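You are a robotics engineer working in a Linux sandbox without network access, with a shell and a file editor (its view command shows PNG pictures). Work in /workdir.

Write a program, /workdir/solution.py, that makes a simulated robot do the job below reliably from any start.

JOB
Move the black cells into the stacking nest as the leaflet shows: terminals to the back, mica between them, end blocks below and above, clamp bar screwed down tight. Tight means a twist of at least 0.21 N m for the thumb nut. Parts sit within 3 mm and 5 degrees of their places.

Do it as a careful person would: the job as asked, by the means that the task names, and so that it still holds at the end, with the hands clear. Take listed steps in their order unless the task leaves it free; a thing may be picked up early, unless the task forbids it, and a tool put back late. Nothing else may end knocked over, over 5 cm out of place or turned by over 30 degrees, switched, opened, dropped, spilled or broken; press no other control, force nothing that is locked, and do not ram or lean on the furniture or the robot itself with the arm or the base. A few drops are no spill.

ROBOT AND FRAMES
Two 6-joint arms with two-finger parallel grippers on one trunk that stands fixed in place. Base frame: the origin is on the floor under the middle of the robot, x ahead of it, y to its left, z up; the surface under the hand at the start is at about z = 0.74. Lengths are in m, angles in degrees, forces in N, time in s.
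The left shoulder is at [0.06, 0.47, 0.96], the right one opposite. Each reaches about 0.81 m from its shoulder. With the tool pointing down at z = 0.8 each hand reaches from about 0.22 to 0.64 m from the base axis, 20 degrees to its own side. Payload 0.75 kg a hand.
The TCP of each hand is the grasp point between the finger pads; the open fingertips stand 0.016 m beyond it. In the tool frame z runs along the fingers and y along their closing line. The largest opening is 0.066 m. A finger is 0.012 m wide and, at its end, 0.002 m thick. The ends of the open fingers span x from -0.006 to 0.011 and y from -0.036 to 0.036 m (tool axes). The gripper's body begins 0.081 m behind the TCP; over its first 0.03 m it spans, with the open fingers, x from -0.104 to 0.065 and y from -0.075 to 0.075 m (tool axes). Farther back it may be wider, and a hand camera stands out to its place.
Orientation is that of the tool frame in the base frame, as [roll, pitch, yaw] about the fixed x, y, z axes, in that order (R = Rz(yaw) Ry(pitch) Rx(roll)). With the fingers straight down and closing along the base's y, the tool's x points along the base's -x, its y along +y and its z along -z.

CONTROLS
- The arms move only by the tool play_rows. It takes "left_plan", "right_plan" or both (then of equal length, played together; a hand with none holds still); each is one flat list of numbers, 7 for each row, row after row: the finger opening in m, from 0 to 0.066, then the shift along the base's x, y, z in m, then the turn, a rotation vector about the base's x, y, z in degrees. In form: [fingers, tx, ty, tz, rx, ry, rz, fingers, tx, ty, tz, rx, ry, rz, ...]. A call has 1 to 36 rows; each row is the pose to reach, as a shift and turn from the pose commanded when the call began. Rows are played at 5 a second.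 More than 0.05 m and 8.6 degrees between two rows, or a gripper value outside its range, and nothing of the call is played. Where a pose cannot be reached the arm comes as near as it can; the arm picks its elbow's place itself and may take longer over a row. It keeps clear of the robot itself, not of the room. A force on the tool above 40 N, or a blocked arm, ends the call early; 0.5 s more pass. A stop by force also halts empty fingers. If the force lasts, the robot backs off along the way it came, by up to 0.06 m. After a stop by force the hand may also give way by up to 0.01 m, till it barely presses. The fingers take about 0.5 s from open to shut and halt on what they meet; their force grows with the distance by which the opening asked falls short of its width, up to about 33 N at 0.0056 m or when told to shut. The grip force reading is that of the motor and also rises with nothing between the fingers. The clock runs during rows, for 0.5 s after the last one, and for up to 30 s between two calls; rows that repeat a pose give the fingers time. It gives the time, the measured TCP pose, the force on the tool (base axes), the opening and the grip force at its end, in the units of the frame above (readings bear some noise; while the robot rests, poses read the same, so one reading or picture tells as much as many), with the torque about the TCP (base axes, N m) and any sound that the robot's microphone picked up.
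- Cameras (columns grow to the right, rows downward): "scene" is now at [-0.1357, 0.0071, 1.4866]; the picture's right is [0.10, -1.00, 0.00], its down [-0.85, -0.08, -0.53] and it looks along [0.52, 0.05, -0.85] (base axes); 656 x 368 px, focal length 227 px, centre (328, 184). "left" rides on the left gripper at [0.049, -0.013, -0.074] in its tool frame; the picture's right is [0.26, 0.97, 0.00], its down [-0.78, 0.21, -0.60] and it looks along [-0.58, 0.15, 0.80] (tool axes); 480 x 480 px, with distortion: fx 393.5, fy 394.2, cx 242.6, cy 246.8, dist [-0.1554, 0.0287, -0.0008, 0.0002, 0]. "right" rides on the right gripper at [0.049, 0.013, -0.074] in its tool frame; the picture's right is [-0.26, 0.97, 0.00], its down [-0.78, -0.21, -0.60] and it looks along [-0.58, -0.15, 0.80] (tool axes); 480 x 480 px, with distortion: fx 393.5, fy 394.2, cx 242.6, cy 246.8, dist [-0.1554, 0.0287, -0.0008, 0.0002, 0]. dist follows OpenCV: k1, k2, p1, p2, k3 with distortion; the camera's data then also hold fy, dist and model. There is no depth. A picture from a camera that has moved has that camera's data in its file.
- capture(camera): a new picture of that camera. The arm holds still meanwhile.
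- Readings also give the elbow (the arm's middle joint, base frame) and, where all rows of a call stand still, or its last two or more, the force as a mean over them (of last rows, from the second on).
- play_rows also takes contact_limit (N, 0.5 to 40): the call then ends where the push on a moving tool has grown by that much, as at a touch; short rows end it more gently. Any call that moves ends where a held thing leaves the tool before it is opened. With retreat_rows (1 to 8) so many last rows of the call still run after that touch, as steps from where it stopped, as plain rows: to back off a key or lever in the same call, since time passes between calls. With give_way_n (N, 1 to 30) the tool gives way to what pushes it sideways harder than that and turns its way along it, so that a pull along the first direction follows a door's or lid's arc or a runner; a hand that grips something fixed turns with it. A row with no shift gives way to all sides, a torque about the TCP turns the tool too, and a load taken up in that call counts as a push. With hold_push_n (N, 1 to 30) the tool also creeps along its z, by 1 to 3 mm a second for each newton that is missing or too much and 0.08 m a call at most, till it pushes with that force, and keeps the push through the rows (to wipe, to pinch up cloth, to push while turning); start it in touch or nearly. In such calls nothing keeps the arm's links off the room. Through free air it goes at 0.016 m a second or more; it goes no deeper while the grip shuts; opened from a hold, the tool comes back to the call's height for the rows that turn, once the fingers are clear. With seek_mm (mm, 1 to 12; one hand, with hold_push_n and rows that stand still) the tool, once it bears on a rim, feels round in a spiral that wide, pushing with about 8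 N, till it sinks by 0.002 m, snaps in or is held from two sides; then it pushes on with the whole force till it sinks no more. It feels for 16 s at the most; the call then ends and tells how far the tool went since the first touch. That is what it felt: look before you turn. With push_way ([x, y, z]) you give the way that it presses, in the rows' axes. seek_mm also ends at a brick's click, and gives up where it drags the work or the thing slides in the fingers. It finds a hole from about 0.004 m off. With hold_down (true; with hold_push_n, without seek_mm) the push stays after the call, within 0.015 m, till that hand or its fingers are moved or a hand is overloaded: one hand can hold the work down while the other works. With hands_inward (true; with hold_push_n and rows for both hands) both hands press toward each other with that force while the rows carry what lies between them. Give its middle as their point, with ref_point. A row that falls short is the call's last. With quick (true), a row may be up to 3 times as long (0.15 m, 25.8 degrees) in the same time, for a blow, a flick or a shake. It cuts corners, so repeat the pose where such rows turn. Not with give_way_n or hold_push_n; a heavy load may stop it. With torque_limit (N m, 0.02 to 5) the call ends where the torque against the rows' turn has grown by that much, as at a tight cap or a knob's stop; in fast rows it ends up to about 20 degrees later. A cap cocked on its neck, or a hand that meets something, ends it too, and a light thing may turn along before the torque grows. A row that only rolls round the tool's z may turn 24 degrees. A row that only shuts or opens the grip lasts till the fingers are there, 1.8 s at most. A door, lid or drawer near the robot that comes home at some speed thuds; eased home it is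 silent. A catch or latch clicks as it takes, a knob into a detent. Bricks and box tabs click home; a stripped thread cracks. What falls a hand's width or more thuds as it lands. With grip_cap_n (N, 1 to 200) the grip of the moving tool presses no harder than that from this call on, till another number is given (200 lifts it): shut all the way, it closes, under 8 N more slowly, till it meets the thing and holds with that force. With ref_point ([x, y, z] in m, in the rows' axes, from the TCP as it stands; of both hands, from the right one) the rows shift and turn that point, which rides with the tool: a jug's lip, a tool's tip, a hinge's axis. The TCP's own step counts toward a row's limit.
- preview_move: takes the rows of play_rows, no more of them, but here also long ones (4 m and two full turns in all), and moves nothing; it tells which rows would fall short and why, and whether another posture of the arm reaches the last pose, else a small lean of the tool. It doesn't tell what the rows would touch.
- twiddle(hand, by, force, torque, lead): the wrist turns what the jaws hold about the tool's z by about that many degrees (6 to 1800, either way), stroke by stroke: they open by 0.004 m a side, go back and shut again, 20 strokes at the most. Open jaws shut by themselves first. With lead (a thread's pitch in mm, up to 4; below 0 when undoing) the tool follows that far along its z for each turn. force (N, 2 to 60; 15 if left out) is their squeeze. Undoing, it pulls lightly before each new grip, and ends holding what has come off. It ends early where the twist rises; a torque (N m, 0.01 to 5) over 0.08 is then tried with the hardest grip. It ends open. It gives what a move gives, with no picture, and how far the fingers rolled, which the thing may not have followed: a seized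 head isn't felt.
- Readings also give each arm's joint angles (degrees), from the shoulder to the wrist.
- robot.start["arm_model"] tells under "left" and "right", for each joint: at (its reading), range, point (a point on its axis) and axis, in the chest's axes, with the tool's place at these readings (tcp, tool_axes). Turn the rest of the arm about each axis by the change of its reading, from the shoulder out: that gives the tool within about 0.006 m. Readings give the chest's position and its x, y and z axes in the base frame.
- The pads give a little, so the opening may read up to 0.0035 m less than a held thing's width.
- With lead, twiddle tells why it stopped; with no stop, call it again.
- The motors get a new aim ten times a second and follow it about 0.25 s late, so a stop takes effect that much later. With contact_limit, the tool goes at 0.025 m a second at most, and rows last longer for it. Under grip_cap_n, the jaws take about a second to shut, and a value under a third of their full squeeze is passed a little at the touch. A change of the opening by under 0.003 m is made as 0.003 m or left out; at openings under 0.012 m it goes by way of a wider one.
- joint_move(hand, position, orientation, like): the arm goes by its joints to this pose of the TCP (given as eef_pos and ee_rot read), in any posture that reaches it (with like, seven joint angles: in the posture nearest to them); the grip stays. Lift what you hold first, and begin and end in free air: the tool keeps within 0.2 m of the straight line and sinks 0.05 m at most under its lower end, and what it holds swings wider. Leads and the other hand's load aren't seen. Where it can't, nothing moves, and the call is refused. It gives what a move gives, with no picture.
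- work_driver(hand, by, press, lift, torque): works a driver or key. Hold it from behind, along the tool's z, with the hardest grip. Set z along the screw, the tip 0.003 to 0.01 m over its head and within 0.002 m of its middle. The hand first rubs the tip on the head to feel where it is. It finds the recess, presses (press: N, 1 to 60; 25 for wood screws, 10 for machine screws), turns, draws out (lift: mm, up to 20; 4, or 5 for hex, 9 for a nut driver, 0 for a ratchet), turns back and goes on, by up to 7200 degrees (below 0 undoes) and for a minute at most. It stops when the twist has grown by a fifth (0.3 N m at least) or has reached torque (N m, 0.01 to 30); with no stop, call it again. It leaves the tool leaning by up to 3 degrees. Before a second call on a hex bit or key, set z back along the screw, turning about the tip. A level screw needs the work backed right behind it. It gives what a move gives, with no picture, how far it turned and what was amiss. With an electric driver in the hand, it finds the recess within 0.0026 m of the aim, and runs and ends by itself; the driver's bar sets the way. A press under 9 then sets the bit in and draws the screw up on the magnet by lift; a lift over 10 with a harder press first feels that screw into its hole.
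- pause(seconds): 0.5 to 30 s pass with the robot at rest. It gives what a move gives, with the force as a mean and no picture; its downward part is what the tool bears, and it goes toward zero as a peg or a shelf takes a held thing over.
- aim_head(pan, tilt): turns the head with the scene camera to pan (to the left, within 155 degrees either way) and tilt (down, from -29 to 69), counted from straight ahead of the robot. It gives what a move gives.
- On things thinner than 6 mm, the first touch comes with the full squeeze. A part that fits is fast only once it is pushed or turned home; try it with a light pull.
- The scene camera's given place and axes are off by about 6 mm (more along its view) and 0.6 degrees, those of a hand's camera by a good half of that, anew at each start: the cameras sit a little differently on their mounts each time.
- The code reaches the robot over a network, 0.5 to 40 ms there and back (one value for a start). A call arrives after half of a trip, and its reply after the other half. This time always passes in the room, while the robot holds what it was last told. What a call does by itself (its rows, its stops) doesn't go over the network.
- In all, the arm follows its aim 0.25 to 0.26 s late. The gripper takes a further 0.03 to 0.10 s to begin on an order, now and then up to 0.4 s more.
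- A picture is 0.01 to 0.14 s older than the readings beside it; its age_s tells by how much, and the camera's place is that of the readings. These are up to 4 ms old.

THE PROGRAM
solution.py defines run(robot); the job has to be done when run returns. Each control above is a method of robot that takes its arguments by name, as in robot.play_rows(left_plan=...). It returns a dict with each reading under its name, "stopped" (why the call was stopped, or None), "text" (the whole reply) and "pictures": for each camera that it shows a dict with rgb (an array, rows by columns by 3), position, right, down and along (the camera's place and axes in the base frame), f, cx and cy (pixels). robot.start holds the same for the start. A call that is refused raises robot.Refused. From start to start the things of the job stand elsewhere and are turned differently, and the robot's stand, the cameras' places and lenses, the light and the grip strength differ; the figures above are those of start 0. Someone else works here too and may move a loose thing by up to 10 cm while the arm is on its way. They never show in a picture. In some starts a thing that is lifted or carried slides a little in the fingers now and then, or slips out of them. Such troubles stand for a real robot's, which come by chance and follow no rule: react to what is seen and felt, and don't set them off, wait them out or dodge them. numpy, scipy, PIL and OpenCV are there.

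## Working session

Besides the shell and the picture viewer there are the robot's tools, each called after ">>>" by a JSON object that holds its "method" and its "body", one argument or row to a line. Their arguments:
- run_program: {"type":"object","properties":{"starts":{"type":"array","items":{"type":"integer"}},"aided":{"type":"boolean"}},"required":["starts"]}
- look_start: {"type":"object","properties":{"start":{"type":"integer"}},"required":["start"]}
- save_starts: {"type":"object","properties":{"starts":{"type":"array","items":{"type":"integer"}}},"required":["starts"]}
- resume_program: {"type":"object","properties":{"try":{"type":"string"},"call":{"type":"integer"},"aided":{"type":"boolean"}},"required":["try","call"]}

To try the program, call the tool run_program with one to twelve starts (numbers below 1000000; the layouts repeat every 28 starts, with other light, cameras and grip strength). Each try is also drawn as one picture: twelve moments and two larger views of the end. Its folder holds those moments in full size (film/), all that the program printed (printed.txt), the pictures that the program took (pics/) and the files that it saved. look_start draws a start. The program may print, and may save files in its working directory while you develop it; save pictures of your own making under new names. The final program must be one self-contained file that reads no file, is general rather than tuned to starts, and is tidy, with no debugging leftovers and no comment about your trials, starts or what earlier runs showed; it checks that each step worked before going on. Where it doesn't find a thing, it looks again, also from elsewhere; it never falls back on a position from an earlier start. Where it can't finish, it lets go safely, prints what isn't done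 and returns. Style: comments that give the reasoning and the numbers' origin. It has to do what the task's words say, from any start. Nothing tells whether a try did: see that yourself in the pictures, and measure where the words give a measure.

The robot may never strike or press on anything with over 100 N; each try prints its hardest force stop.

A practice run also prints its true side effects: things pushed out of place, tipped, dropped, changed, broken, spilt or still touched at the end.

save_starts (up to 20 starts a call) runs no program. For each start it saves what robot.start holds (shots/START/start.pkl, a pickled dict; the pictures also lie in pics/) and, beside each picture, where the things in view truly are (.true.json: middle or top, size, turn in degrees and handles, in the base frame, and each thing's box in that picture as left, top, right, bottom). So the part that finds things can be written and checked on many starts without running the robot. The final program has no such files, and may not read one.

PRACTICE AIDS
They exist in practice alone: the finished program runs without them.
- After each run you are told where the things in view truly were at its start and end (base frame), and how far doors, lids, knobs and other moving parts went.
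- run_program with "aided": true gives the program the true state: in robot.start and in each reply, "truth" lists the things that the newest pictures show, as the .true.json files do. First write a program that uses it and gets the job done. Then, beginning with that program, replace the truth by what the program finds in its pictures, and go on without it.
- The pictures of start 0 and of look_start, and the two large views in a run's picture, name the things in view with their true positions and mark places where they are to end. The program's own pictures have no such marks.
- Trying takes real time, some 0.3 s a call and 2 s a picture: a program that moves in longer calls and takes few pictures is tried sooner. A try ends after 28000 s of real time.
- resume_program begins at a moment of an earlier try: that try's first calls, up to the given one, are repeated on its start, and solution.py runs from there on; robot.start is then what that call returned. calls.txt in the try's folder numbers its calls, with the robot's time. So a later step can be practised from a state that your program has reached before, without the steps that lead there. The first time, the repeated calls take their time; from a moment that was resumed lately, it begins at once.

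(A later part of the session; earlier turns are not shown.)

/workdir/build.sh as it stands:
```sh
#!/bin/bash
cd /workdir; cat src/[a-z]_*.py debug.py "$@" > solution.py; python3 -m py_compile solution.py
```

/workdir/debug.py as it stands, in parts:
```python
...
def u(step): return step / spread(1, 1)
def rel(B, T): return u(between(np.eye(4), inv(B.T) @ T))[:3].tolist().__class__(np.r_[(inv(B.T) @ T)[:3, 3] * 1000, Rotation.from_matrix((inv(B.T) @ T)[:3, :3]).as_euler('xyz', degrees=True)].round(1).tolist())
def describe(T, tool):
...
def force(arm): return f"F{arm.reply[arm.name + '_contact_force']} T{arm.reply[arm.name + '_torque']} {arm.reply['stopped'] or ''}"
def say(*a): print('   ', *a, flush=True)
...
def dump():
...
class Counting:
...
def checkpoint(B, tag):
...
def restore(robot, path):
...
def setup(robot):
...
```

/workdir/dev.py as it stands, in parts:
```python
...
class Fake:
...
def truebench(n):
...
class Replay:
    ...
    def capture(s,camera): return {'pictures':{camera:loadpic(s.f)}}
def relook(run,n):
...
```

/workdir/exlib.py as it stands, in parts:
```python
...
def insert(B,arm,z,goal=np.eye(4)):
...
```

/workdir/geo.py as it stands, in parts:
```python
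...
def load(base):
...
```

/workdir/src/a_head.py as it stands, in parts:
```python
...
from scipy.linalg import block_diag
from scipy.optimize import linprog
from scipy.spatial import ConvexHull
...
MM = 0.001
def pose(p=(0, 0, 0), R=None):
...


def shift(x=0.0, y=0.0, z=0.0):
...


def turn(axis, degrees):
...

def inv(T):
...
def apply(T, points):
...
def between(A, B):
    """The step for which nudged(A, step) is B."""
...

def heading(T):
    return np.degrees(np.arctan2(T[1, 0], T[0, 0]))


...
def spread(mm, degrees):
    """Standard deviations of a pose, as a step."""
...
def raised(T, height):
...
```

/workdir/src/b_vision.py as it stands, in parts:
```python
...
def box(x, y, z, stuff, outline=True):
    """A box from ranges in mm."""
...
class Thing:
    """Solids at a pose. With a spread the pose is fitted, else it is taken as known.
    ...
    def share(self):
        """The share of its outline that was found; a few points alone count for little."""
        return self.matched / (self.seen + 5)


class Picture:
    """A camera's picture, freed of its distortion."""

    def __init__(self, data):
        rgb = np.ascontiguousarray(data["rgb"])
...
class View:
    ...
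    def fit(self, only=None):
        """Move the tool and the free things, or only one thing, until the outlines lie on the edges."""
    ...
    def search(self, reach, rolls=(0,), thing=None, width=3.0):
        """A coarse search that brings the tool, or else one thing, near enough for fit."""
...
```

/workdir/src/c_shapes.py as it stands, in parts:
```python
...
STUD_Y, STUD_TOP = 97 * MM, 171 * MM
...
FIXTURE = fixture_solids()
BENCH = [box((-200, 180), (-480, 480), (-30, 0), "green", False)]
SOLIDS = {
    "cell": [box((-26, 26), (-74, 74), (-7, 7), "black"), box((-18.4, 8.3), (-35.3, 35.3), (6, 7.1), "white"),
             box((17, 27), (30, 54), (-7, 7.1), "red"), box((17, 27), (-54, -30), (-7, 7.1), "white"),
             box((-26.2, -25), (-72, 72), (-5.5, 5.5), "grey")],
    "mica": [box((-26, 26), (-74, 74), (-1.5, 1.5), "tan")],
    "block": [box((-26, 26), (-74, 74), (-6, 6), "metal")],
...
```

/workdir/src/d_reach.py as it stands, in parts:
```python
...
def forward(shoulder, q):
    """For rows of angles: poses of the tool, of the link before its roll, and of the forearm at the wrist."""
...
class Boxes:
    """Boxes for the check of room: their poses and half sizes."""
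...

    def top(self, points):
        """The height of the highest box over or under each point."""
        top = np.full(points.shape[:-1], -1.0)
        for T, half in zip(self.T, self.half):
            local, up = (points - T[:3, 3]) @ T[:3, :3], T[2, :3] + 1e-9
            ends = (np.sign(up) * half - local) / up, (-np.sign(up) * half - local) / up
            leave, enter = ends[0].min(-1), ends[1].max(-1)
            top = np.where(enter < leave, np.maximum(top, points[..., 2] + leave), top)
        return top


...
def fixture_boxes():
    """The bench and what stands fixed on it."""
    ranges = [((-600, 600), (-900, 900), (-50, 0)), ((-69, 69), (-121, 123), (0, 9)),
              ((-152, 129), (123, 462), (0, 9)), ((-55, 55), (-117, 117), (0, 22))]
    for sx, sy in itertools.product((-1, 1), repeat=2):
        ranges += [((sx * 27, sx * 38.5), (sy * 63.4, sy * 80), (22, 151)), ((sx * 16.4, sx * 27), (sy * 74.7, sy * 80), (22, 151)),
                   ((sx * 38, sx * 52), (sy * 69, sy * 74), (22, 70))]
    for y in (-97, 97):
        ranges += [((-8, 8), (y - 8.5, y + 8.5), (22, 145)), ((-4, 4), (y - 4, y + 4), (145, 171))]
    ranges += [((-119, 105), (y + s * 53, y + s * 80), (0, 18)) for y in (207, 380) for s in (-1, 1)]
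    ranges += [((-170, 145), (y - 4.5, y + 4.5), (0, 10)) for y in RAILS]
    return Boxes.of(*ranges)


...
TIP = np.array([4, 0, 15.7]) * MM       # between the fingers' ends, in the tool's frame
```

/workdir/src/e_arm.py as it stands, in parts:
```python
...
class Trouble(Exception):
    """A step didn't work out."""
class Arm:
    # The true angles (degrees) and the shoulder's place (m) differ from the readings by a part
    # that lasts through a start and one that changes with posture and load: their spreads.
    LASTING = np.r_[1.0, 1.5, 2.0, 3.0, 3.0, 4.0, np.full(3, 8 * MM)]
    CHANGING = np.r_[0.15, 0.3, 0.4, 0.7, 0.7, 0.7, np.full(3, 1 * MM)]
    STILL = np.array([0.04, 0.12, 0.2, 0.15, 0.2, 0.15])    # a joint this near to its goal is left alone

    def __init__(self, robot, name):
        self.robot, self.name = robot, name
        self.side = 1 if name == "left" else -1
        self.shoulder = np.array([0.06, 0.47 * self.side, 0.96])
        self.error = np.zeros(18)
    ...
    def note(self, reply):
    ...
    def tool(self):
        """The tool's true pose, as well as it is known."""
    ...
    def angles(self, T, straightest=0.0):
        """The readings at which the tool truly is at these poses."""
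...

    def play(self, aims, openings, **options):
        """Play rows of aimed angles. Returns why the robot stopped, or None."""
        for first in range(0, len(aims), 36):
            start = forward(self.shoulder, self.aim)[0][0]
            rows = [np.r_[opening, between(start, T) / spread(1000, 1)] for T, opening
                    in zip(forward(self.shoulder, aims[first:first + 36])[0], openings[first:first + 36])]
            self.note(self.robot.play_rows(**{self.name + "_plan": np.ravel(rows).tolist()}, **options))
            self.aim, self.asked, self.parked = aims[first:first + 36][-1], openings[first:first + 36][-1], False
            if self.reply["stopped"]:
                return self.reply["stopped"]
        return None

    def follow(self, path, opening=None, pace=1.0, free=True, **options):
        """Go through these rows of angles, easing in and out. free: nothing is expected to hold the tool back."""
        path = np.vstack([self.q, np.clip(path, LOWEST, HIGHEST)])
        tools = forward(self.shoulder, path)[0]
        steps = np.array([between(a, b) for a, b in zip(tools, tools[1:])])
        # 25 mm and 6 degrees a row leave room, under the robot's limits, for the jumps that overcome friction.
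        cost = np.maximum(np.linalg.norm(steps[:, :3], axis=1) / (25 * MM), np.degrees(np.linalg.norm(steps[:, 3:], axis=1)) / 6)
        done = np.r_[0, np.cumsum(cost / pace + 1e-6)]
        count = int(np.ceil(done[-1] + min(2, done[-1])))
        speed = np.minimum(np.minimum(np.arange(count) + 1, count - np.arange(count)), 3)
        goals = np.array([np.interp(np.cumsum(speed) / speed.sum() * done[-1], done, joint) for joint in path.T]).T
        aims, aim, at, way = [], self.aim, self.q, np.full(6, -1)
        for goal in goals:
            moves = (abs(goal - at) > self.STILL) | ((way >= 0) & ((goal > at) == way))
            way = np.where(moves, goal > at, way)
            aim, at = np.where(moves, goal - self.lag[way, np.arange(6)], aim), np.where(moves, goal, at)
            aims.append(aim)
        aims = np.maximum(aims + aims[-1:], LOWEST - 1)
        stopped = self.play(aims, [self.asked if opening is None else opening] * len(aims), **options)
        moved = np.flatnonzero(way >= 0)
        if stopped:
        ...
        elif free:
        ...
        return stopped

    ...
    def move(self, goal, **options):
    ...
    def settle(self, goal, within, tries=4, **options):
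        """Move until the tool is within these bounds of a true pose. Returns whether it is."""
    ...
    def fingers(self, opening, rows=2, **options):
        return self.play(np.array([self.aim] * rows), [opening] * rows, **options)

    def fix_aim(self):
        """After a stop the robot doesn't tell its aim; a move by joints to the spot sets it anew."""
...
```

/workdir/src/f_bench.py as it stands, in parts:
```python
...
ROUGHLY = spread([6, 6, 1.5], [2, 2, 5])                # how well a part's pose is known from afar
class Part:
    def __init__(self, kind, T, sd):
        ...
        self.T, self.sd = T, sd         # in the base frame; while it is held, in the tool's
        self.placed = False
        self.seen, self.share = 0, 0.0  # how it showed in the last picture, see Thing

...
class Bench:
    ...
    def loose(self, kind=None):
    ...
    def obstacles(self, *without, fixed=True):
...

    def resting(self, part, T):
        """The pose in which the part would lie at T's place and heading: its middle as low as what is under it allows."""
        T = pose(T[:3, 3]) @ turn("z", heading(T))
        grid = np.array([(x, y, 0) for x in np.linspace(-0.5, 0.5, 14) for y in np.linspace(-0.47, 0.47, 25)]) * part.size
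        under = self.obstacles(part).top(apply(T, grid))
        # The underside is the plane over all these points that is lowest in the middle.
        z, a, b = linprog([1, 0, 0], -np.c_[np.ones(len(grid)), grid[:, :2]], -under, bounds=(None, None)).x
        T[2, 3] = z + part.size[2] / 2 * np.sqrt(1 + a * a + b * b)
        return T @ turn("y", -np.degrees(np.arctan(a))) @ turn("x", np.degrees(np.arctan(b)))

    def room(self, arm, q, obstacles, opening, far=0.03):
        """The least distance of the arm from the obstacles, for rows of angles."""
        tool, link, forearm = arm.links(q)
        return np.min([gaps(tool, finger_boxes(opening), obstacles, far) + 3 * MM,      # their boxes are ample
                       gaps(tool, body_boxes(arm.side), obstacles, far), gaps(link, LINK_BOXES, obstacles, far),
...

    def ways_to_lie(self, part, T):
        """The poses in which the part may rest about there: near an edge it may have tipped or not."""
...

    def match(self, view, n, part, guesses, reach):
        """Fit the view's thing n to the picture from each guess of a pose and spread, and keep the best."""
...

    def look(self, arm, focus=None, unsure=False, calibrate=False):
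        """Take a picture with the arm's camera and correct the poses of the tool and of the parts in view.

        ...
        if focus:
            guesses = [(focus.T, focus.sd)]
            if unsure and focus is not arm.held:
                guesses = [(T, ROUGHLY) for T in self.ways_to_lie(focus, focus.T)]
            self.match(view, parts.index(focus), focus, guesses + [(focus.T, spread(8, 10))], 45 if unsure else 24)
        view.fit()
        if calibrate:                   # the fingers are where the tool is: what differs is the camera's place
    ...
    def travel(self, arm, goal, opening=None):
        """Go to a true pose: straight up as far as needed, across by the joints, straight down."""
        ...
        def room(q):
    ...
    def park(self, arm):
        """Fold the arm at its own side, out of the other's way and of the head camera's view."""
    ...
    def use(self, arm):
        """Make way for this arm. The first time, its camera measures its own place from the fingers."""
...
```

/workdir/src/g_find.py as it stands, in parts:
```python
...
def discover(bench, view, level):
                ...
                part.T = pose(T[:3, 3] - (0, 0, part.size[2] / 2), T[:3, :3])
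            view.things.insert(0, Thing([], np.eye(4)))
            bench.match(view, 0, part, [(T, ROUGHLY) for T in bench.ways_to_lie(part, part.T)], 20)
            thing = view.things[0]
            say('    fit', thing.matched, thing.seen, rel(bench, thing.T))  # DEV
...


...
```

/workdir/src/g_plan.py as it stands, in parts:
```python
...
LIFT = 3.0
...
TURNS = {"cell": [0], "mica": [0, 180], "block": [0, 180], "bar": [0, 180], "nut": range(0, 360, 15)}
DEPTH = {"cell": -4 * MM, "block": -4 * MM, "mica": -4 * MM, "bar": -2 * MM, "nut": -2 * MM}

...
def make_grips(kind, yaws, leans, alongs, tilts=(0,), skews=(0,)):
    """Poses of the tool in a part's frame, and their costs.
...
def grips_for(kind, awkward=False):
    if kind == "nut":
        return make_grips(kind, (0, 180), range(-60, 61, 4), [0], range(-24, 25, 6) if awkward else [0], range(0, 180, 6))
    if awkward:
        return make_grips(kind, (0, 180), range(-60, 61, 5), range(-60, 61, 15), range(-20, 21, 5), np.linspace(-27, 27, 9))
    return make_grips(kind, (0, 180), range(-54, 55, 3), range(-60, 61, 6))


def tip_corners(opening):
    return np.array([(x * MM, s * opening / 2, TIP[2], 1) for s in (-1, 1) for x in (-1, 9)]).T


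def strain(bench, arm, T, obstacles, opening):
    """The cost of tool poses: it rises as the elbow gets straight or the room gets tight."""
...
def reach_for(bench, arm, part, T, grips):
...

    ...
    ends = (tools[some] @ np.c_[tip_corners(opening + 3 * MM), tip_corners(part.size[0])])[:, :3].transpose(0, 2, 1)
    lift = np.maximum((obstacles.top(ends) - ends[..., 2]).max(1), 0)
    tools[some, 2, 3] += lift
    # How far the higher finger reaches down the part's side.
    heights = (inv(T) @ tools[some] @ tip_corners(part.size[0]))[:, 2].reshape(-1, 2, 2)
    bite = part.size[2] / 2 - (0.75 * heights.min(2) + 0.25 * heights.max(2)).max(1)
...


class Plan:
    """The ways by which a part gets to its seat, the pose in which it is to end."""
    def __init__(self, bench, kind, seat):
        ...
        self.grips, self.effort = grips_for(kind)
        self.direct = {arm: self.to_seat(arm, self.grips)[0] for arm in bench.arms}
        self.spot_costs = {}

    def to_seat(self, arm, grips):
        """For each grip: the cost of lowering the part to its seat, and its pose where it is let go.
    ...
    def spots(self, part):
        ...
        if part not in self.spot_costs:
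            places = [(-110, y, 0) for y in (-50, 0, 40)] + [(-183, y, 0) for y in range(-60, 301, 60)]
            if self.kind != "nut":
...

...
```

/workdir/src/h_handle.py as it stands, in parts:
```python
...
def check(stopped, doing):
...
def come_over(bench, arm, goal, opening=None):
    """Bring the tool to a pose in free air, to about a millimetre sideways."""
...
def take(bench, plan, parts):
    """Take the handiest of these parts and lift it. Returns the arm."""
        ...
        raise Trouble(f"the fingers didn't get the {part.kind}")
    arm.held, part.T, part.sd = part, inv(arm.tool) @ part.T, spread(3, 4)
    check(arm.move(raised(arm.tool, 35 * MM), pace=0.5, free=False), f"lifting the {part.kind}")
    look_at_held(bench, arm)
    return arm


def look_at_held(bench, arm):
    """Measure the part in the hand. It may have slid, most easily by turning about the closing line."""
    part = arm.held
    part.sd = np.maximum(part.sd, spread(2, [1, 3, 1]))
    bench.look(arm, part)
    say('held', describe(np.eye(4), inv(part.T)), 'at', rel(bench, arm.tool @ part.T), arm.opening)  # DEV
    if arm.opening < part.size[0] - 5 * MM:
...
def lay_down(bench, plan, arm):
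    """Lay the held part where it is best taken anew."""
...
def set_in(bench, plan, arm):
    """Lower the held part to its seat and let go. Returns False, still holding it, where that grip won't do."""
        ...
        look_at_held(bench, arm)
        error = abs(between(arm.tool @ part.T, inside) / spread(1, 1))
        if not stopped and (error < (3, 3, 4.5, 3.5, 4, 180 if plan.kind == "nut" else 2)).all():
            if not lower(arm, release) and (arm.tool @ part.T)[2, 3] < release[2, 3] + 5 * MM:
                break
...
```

```bash
cd /workdir; python3 - <<'E'
def sub(p,a,b,n=1):
    s=open(p).read(); assert s.count(a)>=1,(p,a); assert n is None or s.count(a)==n,(p,a,s.count(a)); open(p,'w').write(s.replace(a,b))
# vision
sub('src/b_vision.py','''        return self.matched / (self.seen + 5)
''','''        return self.matched / (self.seen + 5)

    @property
    def merit(self):
        """What speaks for this pose: the outline points found, less those that are missed."""
        return 2 * self.matched - self.seen
''')
sub('src/c_shapes.py','box((-200, 180), (-480, 480), (-30, 0), "green", False)','box((-220, 280), (-520, 520), (-30, 0), "green", False)')
sub('src/d_reach.py','''    ranges += [((-119, 105), (y + s * 53, y + s * 80), (0, 18)) for y in (207, 380) for s in (-1, 1)]
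''','''    ranges += [((-119, 105), (y + s * inner, y + s * 80), (0, top))
               for y in (207, 380) for s in (-1, 1) for inner, top in ((53, 16), (76, 20))]
''')
sub('src/d_reach.py','''    def top(self, points):
''','''    def widened(self, margin):
        return Boxes(self.T, self.half + (margin, margin, 0))

    def top(self, points):
''')
# arm
sub('src/e_arm.py','np.full(3, 8 * MM)]','12 * MM, 12 * MM, 8 * MM]')
sub('src/e_arm.py','''    def play(self, aims, openings, **options):
        """Play rows of aimed angles. Returns why the robot stopped, or None."""
        for first in range(0, len(aims), 36):
            start = forward(self.shoulder, self.aim)[0][0]
            rows = [np.r_[opening, between(start, T) / spread(1000, 1)] for T, opening
                    in zip(forward(self.shoulder, aims[first:first + 36])[0], openings[first:first + 36])]
            self.note(self.robot.play_rows(**{self.name + "_plan": np.ravel(rows).tolist()}, **options))
            self.aim, self.asked, self.parked = aims[first:first + 36][-1], openings[first:first + 36][-1], False
            if self.reply["stopped"]:
                return self.reply["stopped"]
        return None
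''','''    def lengths(self, path, mm, degrees):
        """How many rows of that length the steps between rows of angles take."""
        tools = forward(self.shoulder, path)[0]
        steps = np.array([between(a, b) for a, b in zip(tools, tools[1:])]) / spread(mm, degrees)
        return np.linalg.norm(steps.reshape(-1, 2, 3), axis=2).max(1)

    def play(self, aims, opening, **options):
        """Play rows of aimed angles, split where they are near the robot's limits. Returns why it stopped, or None."""
        path = np.vstack([self.aim, aims])
        aims = np.vstack([np.linspace(a, b, int(length) + 2)[1:] for a, b, length in zip(path, aims, self.lengths(path, 45, 8))])
        for some in np.array_split(aims, (len(aims) - 1) // 36 + 1):
            start = forward(self.shoulder, self.aim)[0][0]
            rows = [np.r_[opening, between(start, T) / spread(1000, 1)] for T in forward(self.shoulder, some)[0]]
            self.note(self.robot.play_rows(**{self.name + "_plan": np.ravel(rows).tolist()}, **options))
            self.aim, self.asked, self.parked = some[-1], opening, False
            if self.reply["stopped"]:
                return self.reply["stopped"]
        return None
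''')
sub('src/e_arm.py','''        tools = forward(self.shoulder, path)[0]
        steps = np.array([between(a, b) for a, b in zip(tools, tools[1:])])
        # 25 mm and 6 degrees a row leave room, under the robot's limits, for the jumps that overcome friction.
        cost = np.maximum(np.linalg.norm(steps[:, :3], axis=1) / (25 * MM), np.degrees(np.linalg.norm(steps[:, 3:], axis=1)) / 6)
        done = np.r_[0, np.cumsum(cost / pace + 1e-6)]
''','''        done = np.r_[0, np.cumsum(self.lengths(path, 25 * pace, 7 * pace) + 1e-6)]
''')
sub('src/e_arm.py','self.play(aims, [self.asked if opening is None else opening] * len(aims), **options)','self.play(aims, self.asked if opening is None else opening, **options)')
sub('src/e_arm.py','self.play(np.array([self.aim] * rows), [opening] * rows, **options)','self.play(np.array([self.aim] * rows), opening, **options)')
# plan
sub('src/g_plan.py','for s in (-1, 1) for x in (-1, 9)]).T','for s in (-1, 1) for x in (-1, 4, 9)]).T')
sub('src/g_plan.py','obstacles.top(ends)','obstacles.widened(3 * MM).top(ends)')
sub('src/g_plan.py','.reshape(-1, 2, 2)','.reshape(-1, 2, 3)')
E
cat > t5.py <<'E'
from dev import *
B,v=relook(12,47) if False else (None,None)
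import pickle
run='runs/012_start3'
before=pickle.load(open(run+'/log.pkl','rb'))[2]
st=[b for b in before if b[0]==48][0][1]
B=restore(Fake(3),st); R=B.arms[1]; R.q=R.q_looked
part=R.held; seat=B.T@shift(z=0.0495); P=Plan(B,'mica',seat)
g=inv(part.T); print(describe(np.eye(4),g))
for al in (-6,-4,-2,0,2,4,6,10):
    line=[]
    for lean in (-6,-3,0,3,6,9):
        G=shift(y=al*MM)@shift(*apply(g,TIP))@turn('x',-lean)@shift(*-apply(g,TIP))@g
        c,rl=P.to_seat(R,G[None]); line.append(f'{c[0]:5.1f} d{(rl[0][2,3]-seat[2,3])*1000:3.0f} t{np.degrees(np.arcsin(rl[0][2,0])):3.0f} r{B.room(R,R.angles(rl[0]@G),B.obstacles(),0.062)[0]*1000:3.0f} b{R.angles(rl[0]@G)[0,2]:3.0f}')
    print(al,' | '.join(line))
E
python3 t5.py
```

```text
lean33.3 tilt0.1 yaw-179.3 x-0.1 al43.7 d-3.3
-6   inf d  0 t  0 r  2 b 21 |   inf d  0 t  0 r  2 b 12 |   inf d  0 t  0 r -1 b  2 |   inf d  0 t  0 r -6 b  2 |   inf d  0 t  0 r-11 b  2 |   inf d  0 t  0 r-15 b  2
-4   inf d  0 t  0 r  2 b 20 |   inf d  0 t  0 r  2 b  8 |   inf d  0 t  0 r -2 b  2 |   inf d  0 t  0 r -7 b  2 |   inf d  0 t  0 r-11 b  2 |   inf d  0 t  0 r-14 b  2
-2   inf d  0 t  0 r  2 b 18 |   inf d  0 t  0 r  2 b  2 |   inf d  0 t  0 r -3 b  2 |   2.1 d 12 t 16 r  3 b 30 |   inf d  0 t  0 r-10 b  2 |   inf d  0 t  0 r-13 b  2
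0   inf d  0 t  0 r  2 b 16 |   inf d  0 t  0 r  1 b  2 |   inf d  0 t  0 r -4 b  2 |   2.0 d 12 t 16 r  5 b 29 |   inf d  0 t  0 r-10 b  2 |   inf d  0 t  0 r-12 b  2
2   inf d  0 t  0 r  2 b 13 |   inf d  0 t  0 r -0 b  2 |   1.7 d 12 t 16 r  4 b 33 |   2.3 d 12 t 16 r  7 b 28 |   inf d  0 t  0 r -9 b  2 |   inf d  0 t  0 r-11 b  2
4   inf d  0 t  0 r  2 b 10 |   1.6 d 11 t 12 r  4 b 31 |   1.4 d 12 t 16 r  6 b 32 |   inf d  0 t  0 r -5 b  2 |   inf d  0 t  0 r -8 b  2 |   inf d  0 t  0 r-11 b  2
6   1.5 d 10 t  8 r  4 b 28 |   1.4 d 13 t 16 r  6 b 35 |   1.6 d 12 t 16 r  7 b 31 |   inf d  0 t  0 r -4 b  2 |   inf d  0 t  0 r -7 b  2 |   inf d  0 t  0 r-10 b  2
10   1.0 d 11 t 12 r  8 b 32 |   1.2 d 13 t 16 r  7 b 33 |   2.0 d 12 t 16 r  7 b 28 |   inf d  0 t  0 r -2 b  2 |   inf d  0 t  0 r -5 b  2 |   inf d  0 t  0 r -8 b  2
```

```bash
cd /workdir; cat > edit.py <<'E'
def sub(p,a,b,n=1):
    p='/workdir/'+p; s=open(p).read(); assert s.count(a)>=1,(p,a); assert n is None or s.count(a)==n,(p,a,s.count(a)); open(p,'w').write(s.replace(a,b))
def between(p,a,b,new):
    "replace from the start of a up to the start of b (None: end)"
    p='/workdir/'+p; s=open(p).read(); i=s.index(a); j=len(s) if b is None else s.index(b,i+1); open(p,'w').write(s[:i]+new+s[j:])
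E
python3 - <<'E'
from edit import *
sub('src/a_head.py','from scipy.optimize','from scipy.ndimage import maximum_filter\nfrom scipy.optimize')
sub('src/a_head.py','''def heading(T):''','''def about(point, T):
    """The motion T, made about a point in place of the origin."""
    return pose(point) @ T @ pose(-np.asarray(point))


def heading(T):''')
sub('src/g_plan.py','''DEPTH = {''','''LEANS = range(-57, 58, 3)
DEPTH = {''')
sub('src/g_plan.py','range(-60, 61, 4), [0]','LEANS, [0]')
sub('src/g_plan.py','range(-54, 55, 3), range(-60, 61, 6))','LEANS, range(-60, 61, 6))')
sub('src/g_plan.py','''        self.direct = {arm: self.to_seat(arm, self.grips)[0] for arm in bench.arms}
        self.spot_costs = {}
''','''        self.direct, self.spot_costs = {}, {}
        for arm in bench.arms:
            # A grip comes out some millimetres and degrees off, so its neighbours' costs count too.
            cost = self.to_seat(arm, self.grips)[0]
            worst = maximum_filter(cost.reshape(2, len(LEANS), -1), (1, 3, 3)).ravel()
            self.direct[arm] = 0.5 * cost + 0.5 * np.minimum(worst, cost + 2 * LIFT)
''')
sub('src/g_plan.py','[(-183, y, 0) for y in range(-60, 301, 60)]','[(-185, y, 0) for y in range(-60, 301, 60)]')

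between('src/f_bench.py','''    def resting(self''','''    def room(self''','''    def resting(self, part, T):
        """The pose in which the part would lie at T's place and heading: its middle as low as what is under it allows."""
        T = pose(T[:3, 3]) @ turn("z", heading(T))
        grid = np.array([(x, y, 0) for x in np.linspace(-0.5, 0.5, 14) for y in np.linspace(-0.47, 0.47, 25)]) * part.size
        if part.kind == "nut":          # it stands on its boss
            T[2, 3] = np.median(self.obstacles(part).top(apply(T, grid / 2))) + part.size[2] / 2
            return T
        under = self.obstacles(part).top(apply(T, grid))
        # The underside is the plane over all these points that is lowest in the middle.
        z, a, b = linprog([1, 0, 0], -np.c_[np.ones(len(grid)), grid[:, :2]], -under, bounds=(None, None)).x
        T[2, 3] = z + part.size[2] / 2 * np.sqrt(1 + a * a + b * b)
        return T @ turn("y", -np.degrees(np.arctan(a))) @ turn("x", np.degrees(np.arctan(b)))

''')
between('src/f_bench.py','''    def match(self''','''    def look(self''','''    def match(self, view, n, guesses, reach, spares=()):
        """Fit the view's thing n from each guess of a pose and spread, and keep the best; spares serve where none fits well."""
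        best = first = view.things[n]
        for k, (T, sd) in enumerate([*guesses, *spares]):
            if k >= len(guesses) and best.share > 0.72:
                break
            view.things[n] = thing = Thing(first.solids, T, sd, first.rides)
            view.search(reach, (-6, -3, 0, 3, 6), thing)
            view.fit(thing)
            if k == 0 or thing.merit > best.merit + 3 + 0.05 * best.seen:   # the earlier guess is the likelier
                best = thing
        view.things[n] = best

    def guesses(self, arm, part, unsure):
        """Likely poses of a part with their spreads, and less likely ones."""
        loosely = spread(5, 6)
        if part is not arm.held:
            likely = [(T, ROUGHLY) for T in self.ways_to_lie(part, part.T)] if unsure else [(part.T, part.sd)]
            return likely, [(part.T, spread(8, 10))]
        # The pads turn a part square and push it to the middle. It slips most easily by turning about the closing line.
        across = part.T[:3, 0] * np.sign(part.T[1, 0])
        square = about(TIP, pose(R=Rotation.align_vectors([(0, 1, 0)], [across])[0].as_matrix())) @ part.T
        square[1, 3] = 0
        likely = [(square, part.sd), (part.T, part.sd)] if unsure else [(part.T, part.sd)]
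        slipped = [about(TIP, turn("y", angle)) @ square for angle in (0, 8, -8, 18, -18, 30, -30, 45, -45, 65, -65)]
        slipped[3:3] = [square @ shift(y=y * MM) for y in (12, -12)]
        return likely, [(T, loosely) for T in slipped]

''')
sub('src/f_bench.py','''            guesses = [(focus.T, focus.sd)]
            if unsure and focus is not arm.held:
                guesses = [(T, ROUGHLY) for T in self.ways_to_lie(focus, focus.T)]
            self.match(view, parts.index(focus), focus, guesses + [(focus.T, spread(8, 10))], 45 if unsure else 24)
''','''            likely, spares = self.guesses(arm, focus, unsure)
            self.match(view, parts.index(focus), likely, 45 if unsure else 24, spares)
''')
sub('src/g_find.py','''            view.things.insert(0, Thing([], np.eye(4)))
            bench.match(view, 0, part, [(T, ROUGHLY) for T in bench.ways_to_lie(part, part.T)], 20)
''','''            view.things.insert(0, Thing(SOLIDS[kind], part.T))
            bench.match(view, 0, [(T, ROUGHLY) for T in bench.ways_to_lie(part, part.T)], 20)
''')
sub('src/h_handle.py','''    arm.held, part.T, part.sd = part, inv(arm.tool) @ part.T, spread(3, 4)
    check(arm.move(raised(arm.tool, 35 * MM), pace=0.5, free=False), f"lifting the {part.kind}")
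    look_at_held(bench, arm)
    return arm


def look_at_held(bench, arm):
    """Measure the part in the hand. It may have slid, most easily by turning about the closing line."""
    part = arm.held
    part.sd = np.maximum(part.sd, spread(2, [1, 3, 1]))
    bench.look(arm, part)
''','''    if part.kind == "nut":              # it is round: its x is taken to run along the closing line
        part.T = part.T @ turn("z", heading(arm.tool @ turn("z", 90)) - heading(part.T))
    arm.held, part.taken_at = part, arm.tool
    part.T, part.sd = inv(arm.tool) @ part.T, spread(3, 4)
    check(arm.move(raised(arm.tool, 35 * MM), pace=0.5, free=False), f"lifting the {part.kind}")
    look_at_held(bench, arm, unsure=True)
    return arm


def look_at_held(bench, arm, unsure=False):
    """Measure the part in the hand: it may have slid."""
    part = arm.held
    part.sd = np.maximum(part.sd, spread(2, [1, 3, 1]))
    bench.look(arm, part, unsure)
''')
sub('src/h_handle.py','''        error = abs(between(arm.tool @ part.T, inside) / spread(1, 1))
        if not stopped and (error < (3, 3, 4.5, 3.5, 4, 180 if plan.kind == "nut" else 2)).all():
''','''        error = between(inside, arm.tool @ part.T) / spread(1, 1)
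        if not stopped and error[2] < 4.5 and (abs(error) < (3, 3, 10, 3.5, 4, 180 if plan.kind == "nut" else 2)).all():
''')
sub('src/f_bench.py','''        self.placed = False
''','''        self.placed, self.taken_at = False, None
''')
E
cat > src/i_screw.py <<'E'


# ---------------------------------------------------------------------------
# Screwing a nut down: stroke by stroke, the hand turning about the stud.
# ---------------------------------------------------------------------------
NUT_SET, NUT_HOME = 174.5 * MM, 166 * MM                # height of a nut's middle on the stud's end, and on the bar


def stroke_for(bench, nut):
    """The arm and its grips along the longest clockwise stroke, of half a turn at most, that it can make with ease."""
    best, step = (-np.inf, None, None), 6
    for arm, lean in itertools.product(bench.arms, range(-45, 46, 3)):
        grips = make_grips("nut", [0], [lean], [0], skews=range(540, 0, -step))[0]
        grips[:, 2, 3] += 1.5 * MM      # the finger ends stay clear of the bar
        tools = pose(nut.T[:3, 3]) @ grips
        cost = np.maximum(*(strain(bench, arm, raised(tools, h), bench.obstacles(nut), 0.042) for h in (0, 15 * MM)))
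        for count in range(7, 32, 4):
            worst = np.lib.stride_tricks.sliding_window_view(cost, count).max(1)
            merit, first = np.log(count) - worst.min() - 0.01 * abs(lean), worst.argmin()
            if merit > best[0]:
                best = (merit, arm, grips[first:first + count])
    if best[1] is None:
        raise Trouble("a nut on its stud is out of reach")
    return best[1:]
E
cat > ex8.py <<'E'
def bring(B, kind, seat, parts=None, only_lay=False):
    for _ in range(4):
        plan = Plan(B, kind, seat)
        arm = take(B, plan, parts or B.loose(kind)); part = arm.held
        if not only_lay and set_in(B, plan, arm):
            part.placed = True; return part
        lay_down(B, plan, arm)
        if only_lay: return
        parts = [part]
def run(robot):
  robot = Counting(robot)
  try:
    B = setup(robot); L, R = B.arms
    B.park(R); B.park(L)
    robot.aim_head(pan=0, tilt=50); robot.capture(camera='scene')
    for nut in B.loose('nut'):
        if apply(inv(B.T), nut.T[:3, 3])[0] > 0:
            checkpoint(B, 'fetch nut'); bring(B, 'nut', B.T @ shift(0, STUD_Y, 0.1745), [nut], True)
    bring(B, 'bar', B.T @ shift(z=0.151))
    for y in (STUD_Y, -STUD_Y):
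        checkpoint(B, 'nut')
        nut = bring(B, 'nut', B.T @ shift(0, y, 0.1745))
    checkpoint(B, 'end')
  finally: dump()
E
cat > t6.py <<'E'
from dev import *
for n in (0,1,6,7,9,10,23,26):
    B=truebench(n)
    for y in (STUD_Y,-STUD_Y):
        nut=B.loose('nut')[0]; nut.T=B.T@shift(0,y,0.17); t0=time.time()
        arm,g=stroke_for(B,nut); q=arm.angles(pose(nut.T[:3,3])@g)
        print(n,y,arm.name,len(g),describe(np.eye(4),g[0]),q[0],q[-1],q[:,2].min().round(),round(time.time()-t0,1))
E
python3 t6.py; ./build.sh ex8.py
```

```text
0 0.097 left 31 lean-0.0 tilt0.0 yaw180.0 x0.0 al0.0 d-0.5 [ -37.2   48.7   48.4    0.    82.9 -127.2] [-37.9  49.9  46.2   0.   83.9  52.1] 46.0 0.1
0 -0.097 right 23 lean33.0 tilt0.0 yaw-156.0 x0.0 al0.0 d-0.5 [ 34.4  60.3  33.5  32.8  81.2 -83.3] [ 55.8  56.9  39.8 -32.7  75.6  79.9] 33.0 0.1
1 0.097 left 23 lean36.0 tilt0.0 yaw120.0 x0.0 al0.0 d-0.5 [-50.1  60.9  33.4  35.9  80.7 -84.5] [-27.   57.7  39.5 -35.9  75.4  82. ] 33.0 0.1
1 -0.097 right 23 lean36.0 tilt0.0 yaw-168.0 x0.0 al0.0 d-0.5 [ 27.   57.7  39.5  35.9  75.4 -82. ] [ 50.1  60.9  33.4 -35.9  80.7  84.5] 33.0 0.1
6 0.097 left 31 lean-0.0 tilt0.0 yaw180.0 x0.0 al0.0 d-0.5 [ -32.6   42.1   59.8    0.    78.1 -122.6] [-33.4  43.1  58.2   0.   78.7  56.6] 58.0 0.1
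6 -0.097 left 19 lean36.0 tilt0.0 yaw96.0 x0.0 al0.0 d-0.5 [-58.2  60.3  34.6  34.   71.1 -71.5] [-37.9  60.2  34.7 -34.   71.   71.4] 35.0 0.1
7 0.097 left 31 lean-0.0 tilt0.0 yaw180.0 x0.0 al0.0 d-0.5 [ -36.    34.    73.3    0.    72.8 -126. ] [-36.8  34.9  71.8   0.   73.3  53.2] 71.0 0.2
7 -0.097 left 23 lean33.0 tilt0.0 yaw102.0 x0.0 al0.0 d-0.5 [-62.2  57.   39.5  32.7  75.9 -80.2] [-40.8  59.9  34.1 -32.8  80.8  83.1] 34.0 0.2
9 0.097 left 31 lean-0.0 tilt0.0 yaw180.0 x0.0 al0.0 d-0.5 [ -27.5   37.1   68.3    0.    74.7 -117.5] [-28.4  37.8  67.1   0.   75.2  61.6] 66.0 0.2
9 -0.097 left 23 lean30.0 tilt0.0 yaw114.0 x0.0 al0.0 d-0.5 [-54.7  59.3  34.1  29.7  81.4 -81.9] [-35.1  56.3  39.8 -29.5  76.2  78.1] 34.0 0.1
10 0.097 right 23 lean30.0 tilt0.0 yaw-162.0 x0.0 al0.0 d-0.5 [ 35.1  56.3  39.8  29.5  76.2 -78.1] [ 54.7  59.3  34.1 -29.7  81.4  81.9] 34.0 0.1
10 -0.097 right 31 lean-0.0 tilt0.0 yaw180.0 x0.0 al0.0 d-0.5 [ 28.4  37.8  67.1   0.   75.2 -61.6] [ 27.5  37.1  68.3   0.   74.7 117.5] 66.0 0.2
23 0.097 right 23 lean33.0 tilt0.0 yaw-150.0 x0.0 al0.0 d-0.5 [ 40.8  59.9  34.1  32.8  80.8 -83.1] [ 62.2  57.   39.5 -32.7  75.9  80.2] 34.0 0.2
23 -0.097 right 31 lean-0.0 tilt0.0 yaw180.0 x0.0 al0.0 d-0.5 [ 36.8  34.9  71.8   0.   73.3 -53.2] [ 36.   34.   73.3   0.   72.8 126. ] 71.0 0.1
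26 0.097 left 31 lean-0.0 tilt0.0 yaw180.0 x0.0 al0.0 d-0.5 [ -29.8   52.4   41.8    0.    85.8 -119.8] [-30.5  53.5  39.7   0.   86.8  59.5] 39.0 0.1
26 -0.097 left 15 lean42.0 tilt0.0 yaw90.0 x0.0 al0.0 d-0.5 [-54.8  62.9  32.2  37.8  63.2 -65.8] [-35.7  59.4  38.8 -36.7  56.8  62. ] 32.0 0.1
```

>>> {"method": "run_program", "body": {
  "starts": [26,0],
  "aided": true
}}

```text
start 26: the program crashed; ended at 0 s after 1 calls; force stops 0; side effects: none; picture: runs/013_start26/film.png
truly, at the start (base frame, m): end block middle [0.4, -0.118, 0.756], turned -76.0 degrees; black cell middle [0.435, 0.307, 0.763], turned -90.0 degrees; mica strip middle [0.362, -0.289, 0.751], turned -87.0 degrees; black cell middle [0.521, 0.307, 0.763], turned 90.0 degrees; mica strip middle [0.475, -0.11, 0.751], turned -91.0 degrees; black cell middle [0.615, 0.307, 0.763], turned -90.0 degrees; mica strip middle [0.475, -0.285, 0.751], turned -90.0 degrees; black cell middle [0.435, 0.48, 0.763], turned -90.0 degrees; mica strip middle [0.561, -0.105, 0.751], turned -94.0 degrees; black cell middle [0.525, 0.48, 0.763], turned -90.0 degrees; mica strip middle [0.568, -0.283, 0.751], turned -80.0 degrees; black cell middle [0.611, 0.48, 0.763], turned 90.0 degrees; end block middle [0.643, -0.105, 0.756], turned -94.0 degrees; clamp bar middle [0.416, 0.09, 0.746], turned -87.0 degrees; thumb nut middle [0.355, 0.176, 0.749], turned -144.0 degrees; thumb nut middle [0.649, 0.123, 0.749], turned -93.0 degrees
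truly, at the end (base frame, m): end block middle [0.4, -0.118, 0.756], turned -76.0 degrees; black cell middle [0.435, 0.307, 0.763], turned -90.0 degrees; mica strip middle [0.362, -0.289, 0.751], turned -87.0 degrees; black cell middle [0.521, 0.307, 0.763], turned 90.0 degrees; mica strip middle [0.475, -0.11, 0.751], turned -91.0 degrees; black cell middle [0.615, 0.307, 0.763], turned -90.0 degrees; mica strip middle [0.475, -0.285, 0.751], turned -90.0 degrees; black cell middle [0.435, 0.48, 0.763], turned -90.0 degrees; mica strip middle [0.561, -0.105, 0.751], turned -94.0 degrees; black cell middle [0.525, 0.48, 0.763], turned -90.0 degrees; mica strip middle [0.568, -0.283, 0.751], turned -80.0 degrees; black cell middle [0.611, 0.48, 0.763], turned 90.0 degrees; end block middle [0.643, -0.105, 0.756], turned -94.0 degrees; clamp bar middle [0.416, 0.09, 0.746], turned -87.0 degrees; thumb nut middle [0.355, 0.176, 0.749], turned -144.0 degrees; thumb nut middle [0.649, 0.123, 0.749], turned -93.0 degrees
Traceback (most recent call last):
  File "solution.py", line 1533, in run
    B.park(R); B.park(L)
    ~~~~~~^^^
  File "solution.py", line 906, in park
    self.travel(arm, arm.links(np.array([5 * arm.side, -5, 105, 0, 80, 0]))[0][0])
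    ~~~~~~~~~~~^^^^^^^^^^^^^^^^^^^^^^^^^^^^^^^^^^^^^^^^^^^^^^^^^^^^^^^^^^^^^^^^^^^
  File "solution.py", line 897, in travel
    stopped = arm.follow(np.vstack([up, across, down]), opening)
  File "solution.py", line 709, in follow
    stopped = self.play(aims, self.asked if opening is None else opening, **options)
  File "solution.py", line 689, in play
    self.note(self.robot.play_rows(**{self.name + "_plan": np.ravel(rows).tolist()}, **options))
              ~~~~~~~~~~~~~~~~~~~~^^^^^^^^^^^^^^^^^^^^^^^^^^^^^^^^^^^^^^^^^^^^^^^^^^^^^^^^^^^^^
  File "solution.py", line 1491, in call
    s.calls += 1; r = getattr(s.robot, name)(**kw); s.last = r
                      ~~~~~~~~~~~~~~~~~~~~~~^^^^^^
Refused: 0.0661 is not a number from 0 to 0.066

start 0: the program ran to its end; ended at 137 s after 96 calls; force stops 0; side effects: none; picture: runs/013_start0/film.png
truly, at the start (base frame, m): end block middle [0.334, -0.156, 0.756], turned -92.0 degrees; black cell middle [0.385, 0.257, 0.763], turned -90.0 degrees; mica strip middle [0.333, -0.331, 0.751], turned -85.0 degrees; black cell middle [0.471, 0.257, 0.763], turned 90.0 degrees; mica strip middle [0.425, -0.16, 0.751], turned -91.0 degrees; black cell middle [0.565, 0.257, 0.763], turned -90.0 degrees; mica strip middle [0.425, -0.335, 0.751], turned -90.0 degrees; black cell middle [0.385, 0.43, 0.763], turned -90.0 degrees; mica strip middle [0.5, -0.162, 0.751], turned -91.0 degrees; black cell middle [0.475, 0.43, 0.763], turned -90.0 degrees; mica strip middle [0.509, -0.343, 0.751], turned -88.0 degrees; black cell middle [0.561, 0.43, 0.763], turned 90.0 degrees; end block middle [0.604, -0.168, 0.756], turned -92.0 degrees; clamp bar middle [0.373, 0.05, 0.746], turned -90.0 degrees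; thumb nut middle [0.305, 0.25, 0.749], turned -75.0 degrees; thumb nut middle [0.318, 0.052, 0.749], turned -41.0 degrees
truly, at the end (base frame, m): end block middle [0.334, -0.156, 0.756], turned -92.0 degrees; black cell middle [0.385, 0.257, 0.763], turned -90.0 degrees; mica strip middle [0.333, -0.331, 0.751], turned -85.0 degrees; black cell middle [0.471, 0.257, 0.763], turned 90.0 degrees; mica strip middle [0.425, -0.16, 0.751], turned -91.0 degrees; black cell middle [0.565, 0.257, 0.763], turned -90.0 degrees; mica strip middle [0.425, -0.335, 0.751], turned -90.0 degrees; black cell middle [0.385, 0.43, 0.763], turned -90.0 degrees; mica strip middle [0.5, -0.162, 0.751], turned -91.0 degrees; black cell middle [0.475, 0.43, 0.763], turned -90.0 degrees; mica strip middle [0.509, -0.343, 0.751], turned -88.0 degrees; black cell middle [0.561, 0.43, 0.763], turned 90.0 degrees; end block middle [0.604, -0.168, 0.756], turned -92.0 degrees; clamp bar middle [0.48, 0.051, 0.891], turned 89.0 degrees; thumb nut middle [0.48, 0.147, 0.914], turned -150.0 degrees; thumb nut middle [0.48, -0.047, 0.914], turned 69.0 degrees
r [ 0.3 -0.8  3.  -0.2 -0.1 -0. ] F[-0.9, -0.6, 1.5] T[0.08, 0.15, 0.03] 
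    release [0.4, 96.1, 178.5, -0.2, -0.1, -0.0] F[-0.9, -0.6, 1.5] T[0.08, 0.15, 0.03]  room [14.6] [-37.4  48.3  47.7  -2.1  81.8  52. ]
  look15 c65 left fix 565/582 d=[ 0.3 -0.1 -0.3 -0.  -0.   0.1] | 49/49 d=[ 0.1 -0.1 -0.6  0.   0.2 -0. ]
    rests [0.1, 96.9, 173.9, 0.0, 0.2, -0.0] 0.91
CHECKPOINT nut call 66 t=91.2,5.4 cpu=9
  look16 c69 right fix 381/496 d=[ 2.6 -4.1 -0.4 -2.7  0.5  5.8]
  look17 c71 right fix 0/0 d=[ 0.1 -1.7 -2.6 -0.5 -0.   0. ] | 64/66 d=[-1.1  0.8  0.3  0.8  0.7 -0.6]
    take nut right lean-15.0 tilt0.0 yaw-156.0 x-0.0 al0.0 d-2.0 off [ 0.7  2.4 24.9  0.8  1.   0.5]
  look18 c75 right fix 0/0 d=[-0.1 -0.  -0.3 -0.  -0.   0. ] | 62/63 d=[ 0.1 -0.2  0.2  0.1  0.1 -0.4]
    take nut right lean-15.0 tilt0.0 yaw-156.0 x-0.0 al-0.0 d-2.0 off [ 3.1  1.6 19.1  0.1  0.   0.5]
  look19 c79 right fix 0/0 d=[ 0.1  0.   0.1 -0.  -0.   0. ] | 62/66 d=[-0.  -0.1 -0.1  0.2  0.1  0. ]
    take nut right lean-15.0 tilt0.0 yaw-156.0 x-0.0 al0.0 d-2.0 off [ 1.4  0.2 18.8  0.3  0.2  0. ]
    at grip [ 0.1  1.5 -2.9  0.5 -0.   0.1] touch False F[1.4, 4.6, -2.7] T[0.08, -0.01, 0.02] 
    opening 0.0287 33.0
  look20 c85 right fix 0/0 d=[0. 0. 0. 0. 0. 0.] | 49/53 d=[ 1.1  0.2 -0.7  0.6 -2.5  1.4]
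    held lean-17.4 tilt-1.0 yaw1.1 x-0.1 al-1.0 d-5.2 at [-163.6, 1.6, 40.4, -3.9, 1.6, -109.6] 0.0287
    to seat [0.] [0.0, -97.0, 175.5, 0.0, 0.0, 0.0]
  look21 c88 right fix 239/248 d=[ 0.6  1.   1.5  0.1 -0.6  0.1] | 53/55 d=[ 0.1  0.  -0.1 -0.2  0.2  0.1]
    held lean-17.2 tilt-0.8 yaw1.3 x-0.1 al-1.1 d-5.3 at [2.1, -94.8, 198.3, 1.3, -1.3, -0.4] 0.0287
  look22 c90 right fix 239/252 d=[ 0.2  0.1  0.3  0.  -0.1 -0. ] | 49/53 d=[ 0.   0.  -0.  -0.1 -0.1  0.2]
    held lean-17.2 tilt-0.8 yaw1.6 x-0.1 al-1.1 d-5.3 at [-0.5, -97.0, 188.4, 0.3, -0.3, -0.1] 0.0287
      lower [ 0.7 -0.1  0.4  0.  -0.3 -0.1] F[1.2, 0.6, 0.8] T[-0.09, 0.03, 0.04] 
  look23 c92 right fix 238/245 d=[ 0.2 -0.3 -0.  -0.   0.  -0. ] | 50/53 d=[-0.  -0.   0.  -0.   0.   0.1]
    held lean-17.2 tilt-0.8 yaw1.6 x-0.1 al-1.1 d-5.3 at [0.1, -97.6, 175.7, 0.2, -0.3, -0.0] 0.0287
    release [0.1, -97.6, 175.7, 0.2, -0.3, -0.0] F[1.2, 0.6, 0.8] T[-0.09, 0.03, 0.04]  room [14.4] [ 39.5  52.7  42.7  16.5  71.5 131. ]
  look24 c95 right fix 270/278 d=[-0.1  0.1  0.1  0.   0.   0. ] | 59/60 d=[ 0.  -0.3 -0.1  0.1  0.  -0. ]
    rests [0.0, -97.3, 174.4, 0.1, 0.0, -0.0] 0.91
CHECKPOINT end call 96 t=96.6,136.8 cpu=13
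```

```bash
cd /workdir; python3 - <<'E'
from edit import *
sub('src/e_arm.py','np.r_[opening, between(start, T)','np.r_[np.clip(opening, 0, 0.066), between(start, T)')
E
cat > ex9.py <<'E'
def tn(robot, B, nut):
    TT = robot.last['truth']; TT = TT['things'] if isinstance(TT, dict) else TT
    return [(t['centre'], t['yaw'], t['tilt']) for t in TT if t['name'] == 'thumb nut' and abs(t['centre'][1] - nut.T[1, 3]) < 0.03]
def run(robot):
  robot = Counting(robot)
  try:
    B = restore(robot, '/workdir/runs/013_start0/ck96.pkl')
    for nut in sorted([p for p in B.parts if p.kind == 'nut'], key=lambda p: p.T[1, 3]):
        arm, grips = stroke_for(B, nut); B.use(arm)
        at = lambda k, dz=0: raised(pose(nut.T[:3, 3]) @ grips[k], dz)
        B.travel(arm, at(0, 0.02), 0.042)
        B.look(arm, nut); come_over(B, arm, at(0, 0.015)); B.look(arm, nut)
        stops = 0
        for n in range(30):
            arm.settle(at(0), spread([0.7, 0.7, 2], 1.5), 3, pace=0.5)
            say('start', u(between(at(0), arm.tool)))
            arm.fingers(0.0, 3, grip_cap_n=200); say('shut', arm.opening, force(arm))
            dz = min(arm.tool[2, 3] - at(0)[2, 3], 0.002) - 0.001
            path = arm.angles([at(k, dz) for k in range(1, len(grips))])
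            st = arm.follow(path, free=False, torque_limit=0.35)
            say('turned', u(between(at(-1), arm.tool)), force(arm), arm.opening)
            arm.fingers(0.042, 2); say('open', force(arm), u(between(at(-1), arm.tool)))
            if st: arm.fix_aim()
            k = np.argmin([np.linalg.norm(at(k)[:3, :3] - arm.tool[:3, :3]) for k in range(len(grips))])
            arm.follow(arm.angles([at(j, 0.001) for j in range(k, -1, -1)]))
            nut.sd = spread([1, 1, 2], 1); B.look(arm, nut); say(n, 'NUT', rel(B, nut.T), tn(robot, B, nut), arm.reply['t'])
            stops += bool(st)
            if stops >= 3: break
        checkpoint(B, 'tight')
        arm.move(raised(arm.tool, 0.04))
    checkpoint(B, 'end')
  finally: dump()
E
./build.sh ex9.py
```

```text
(no output)
```

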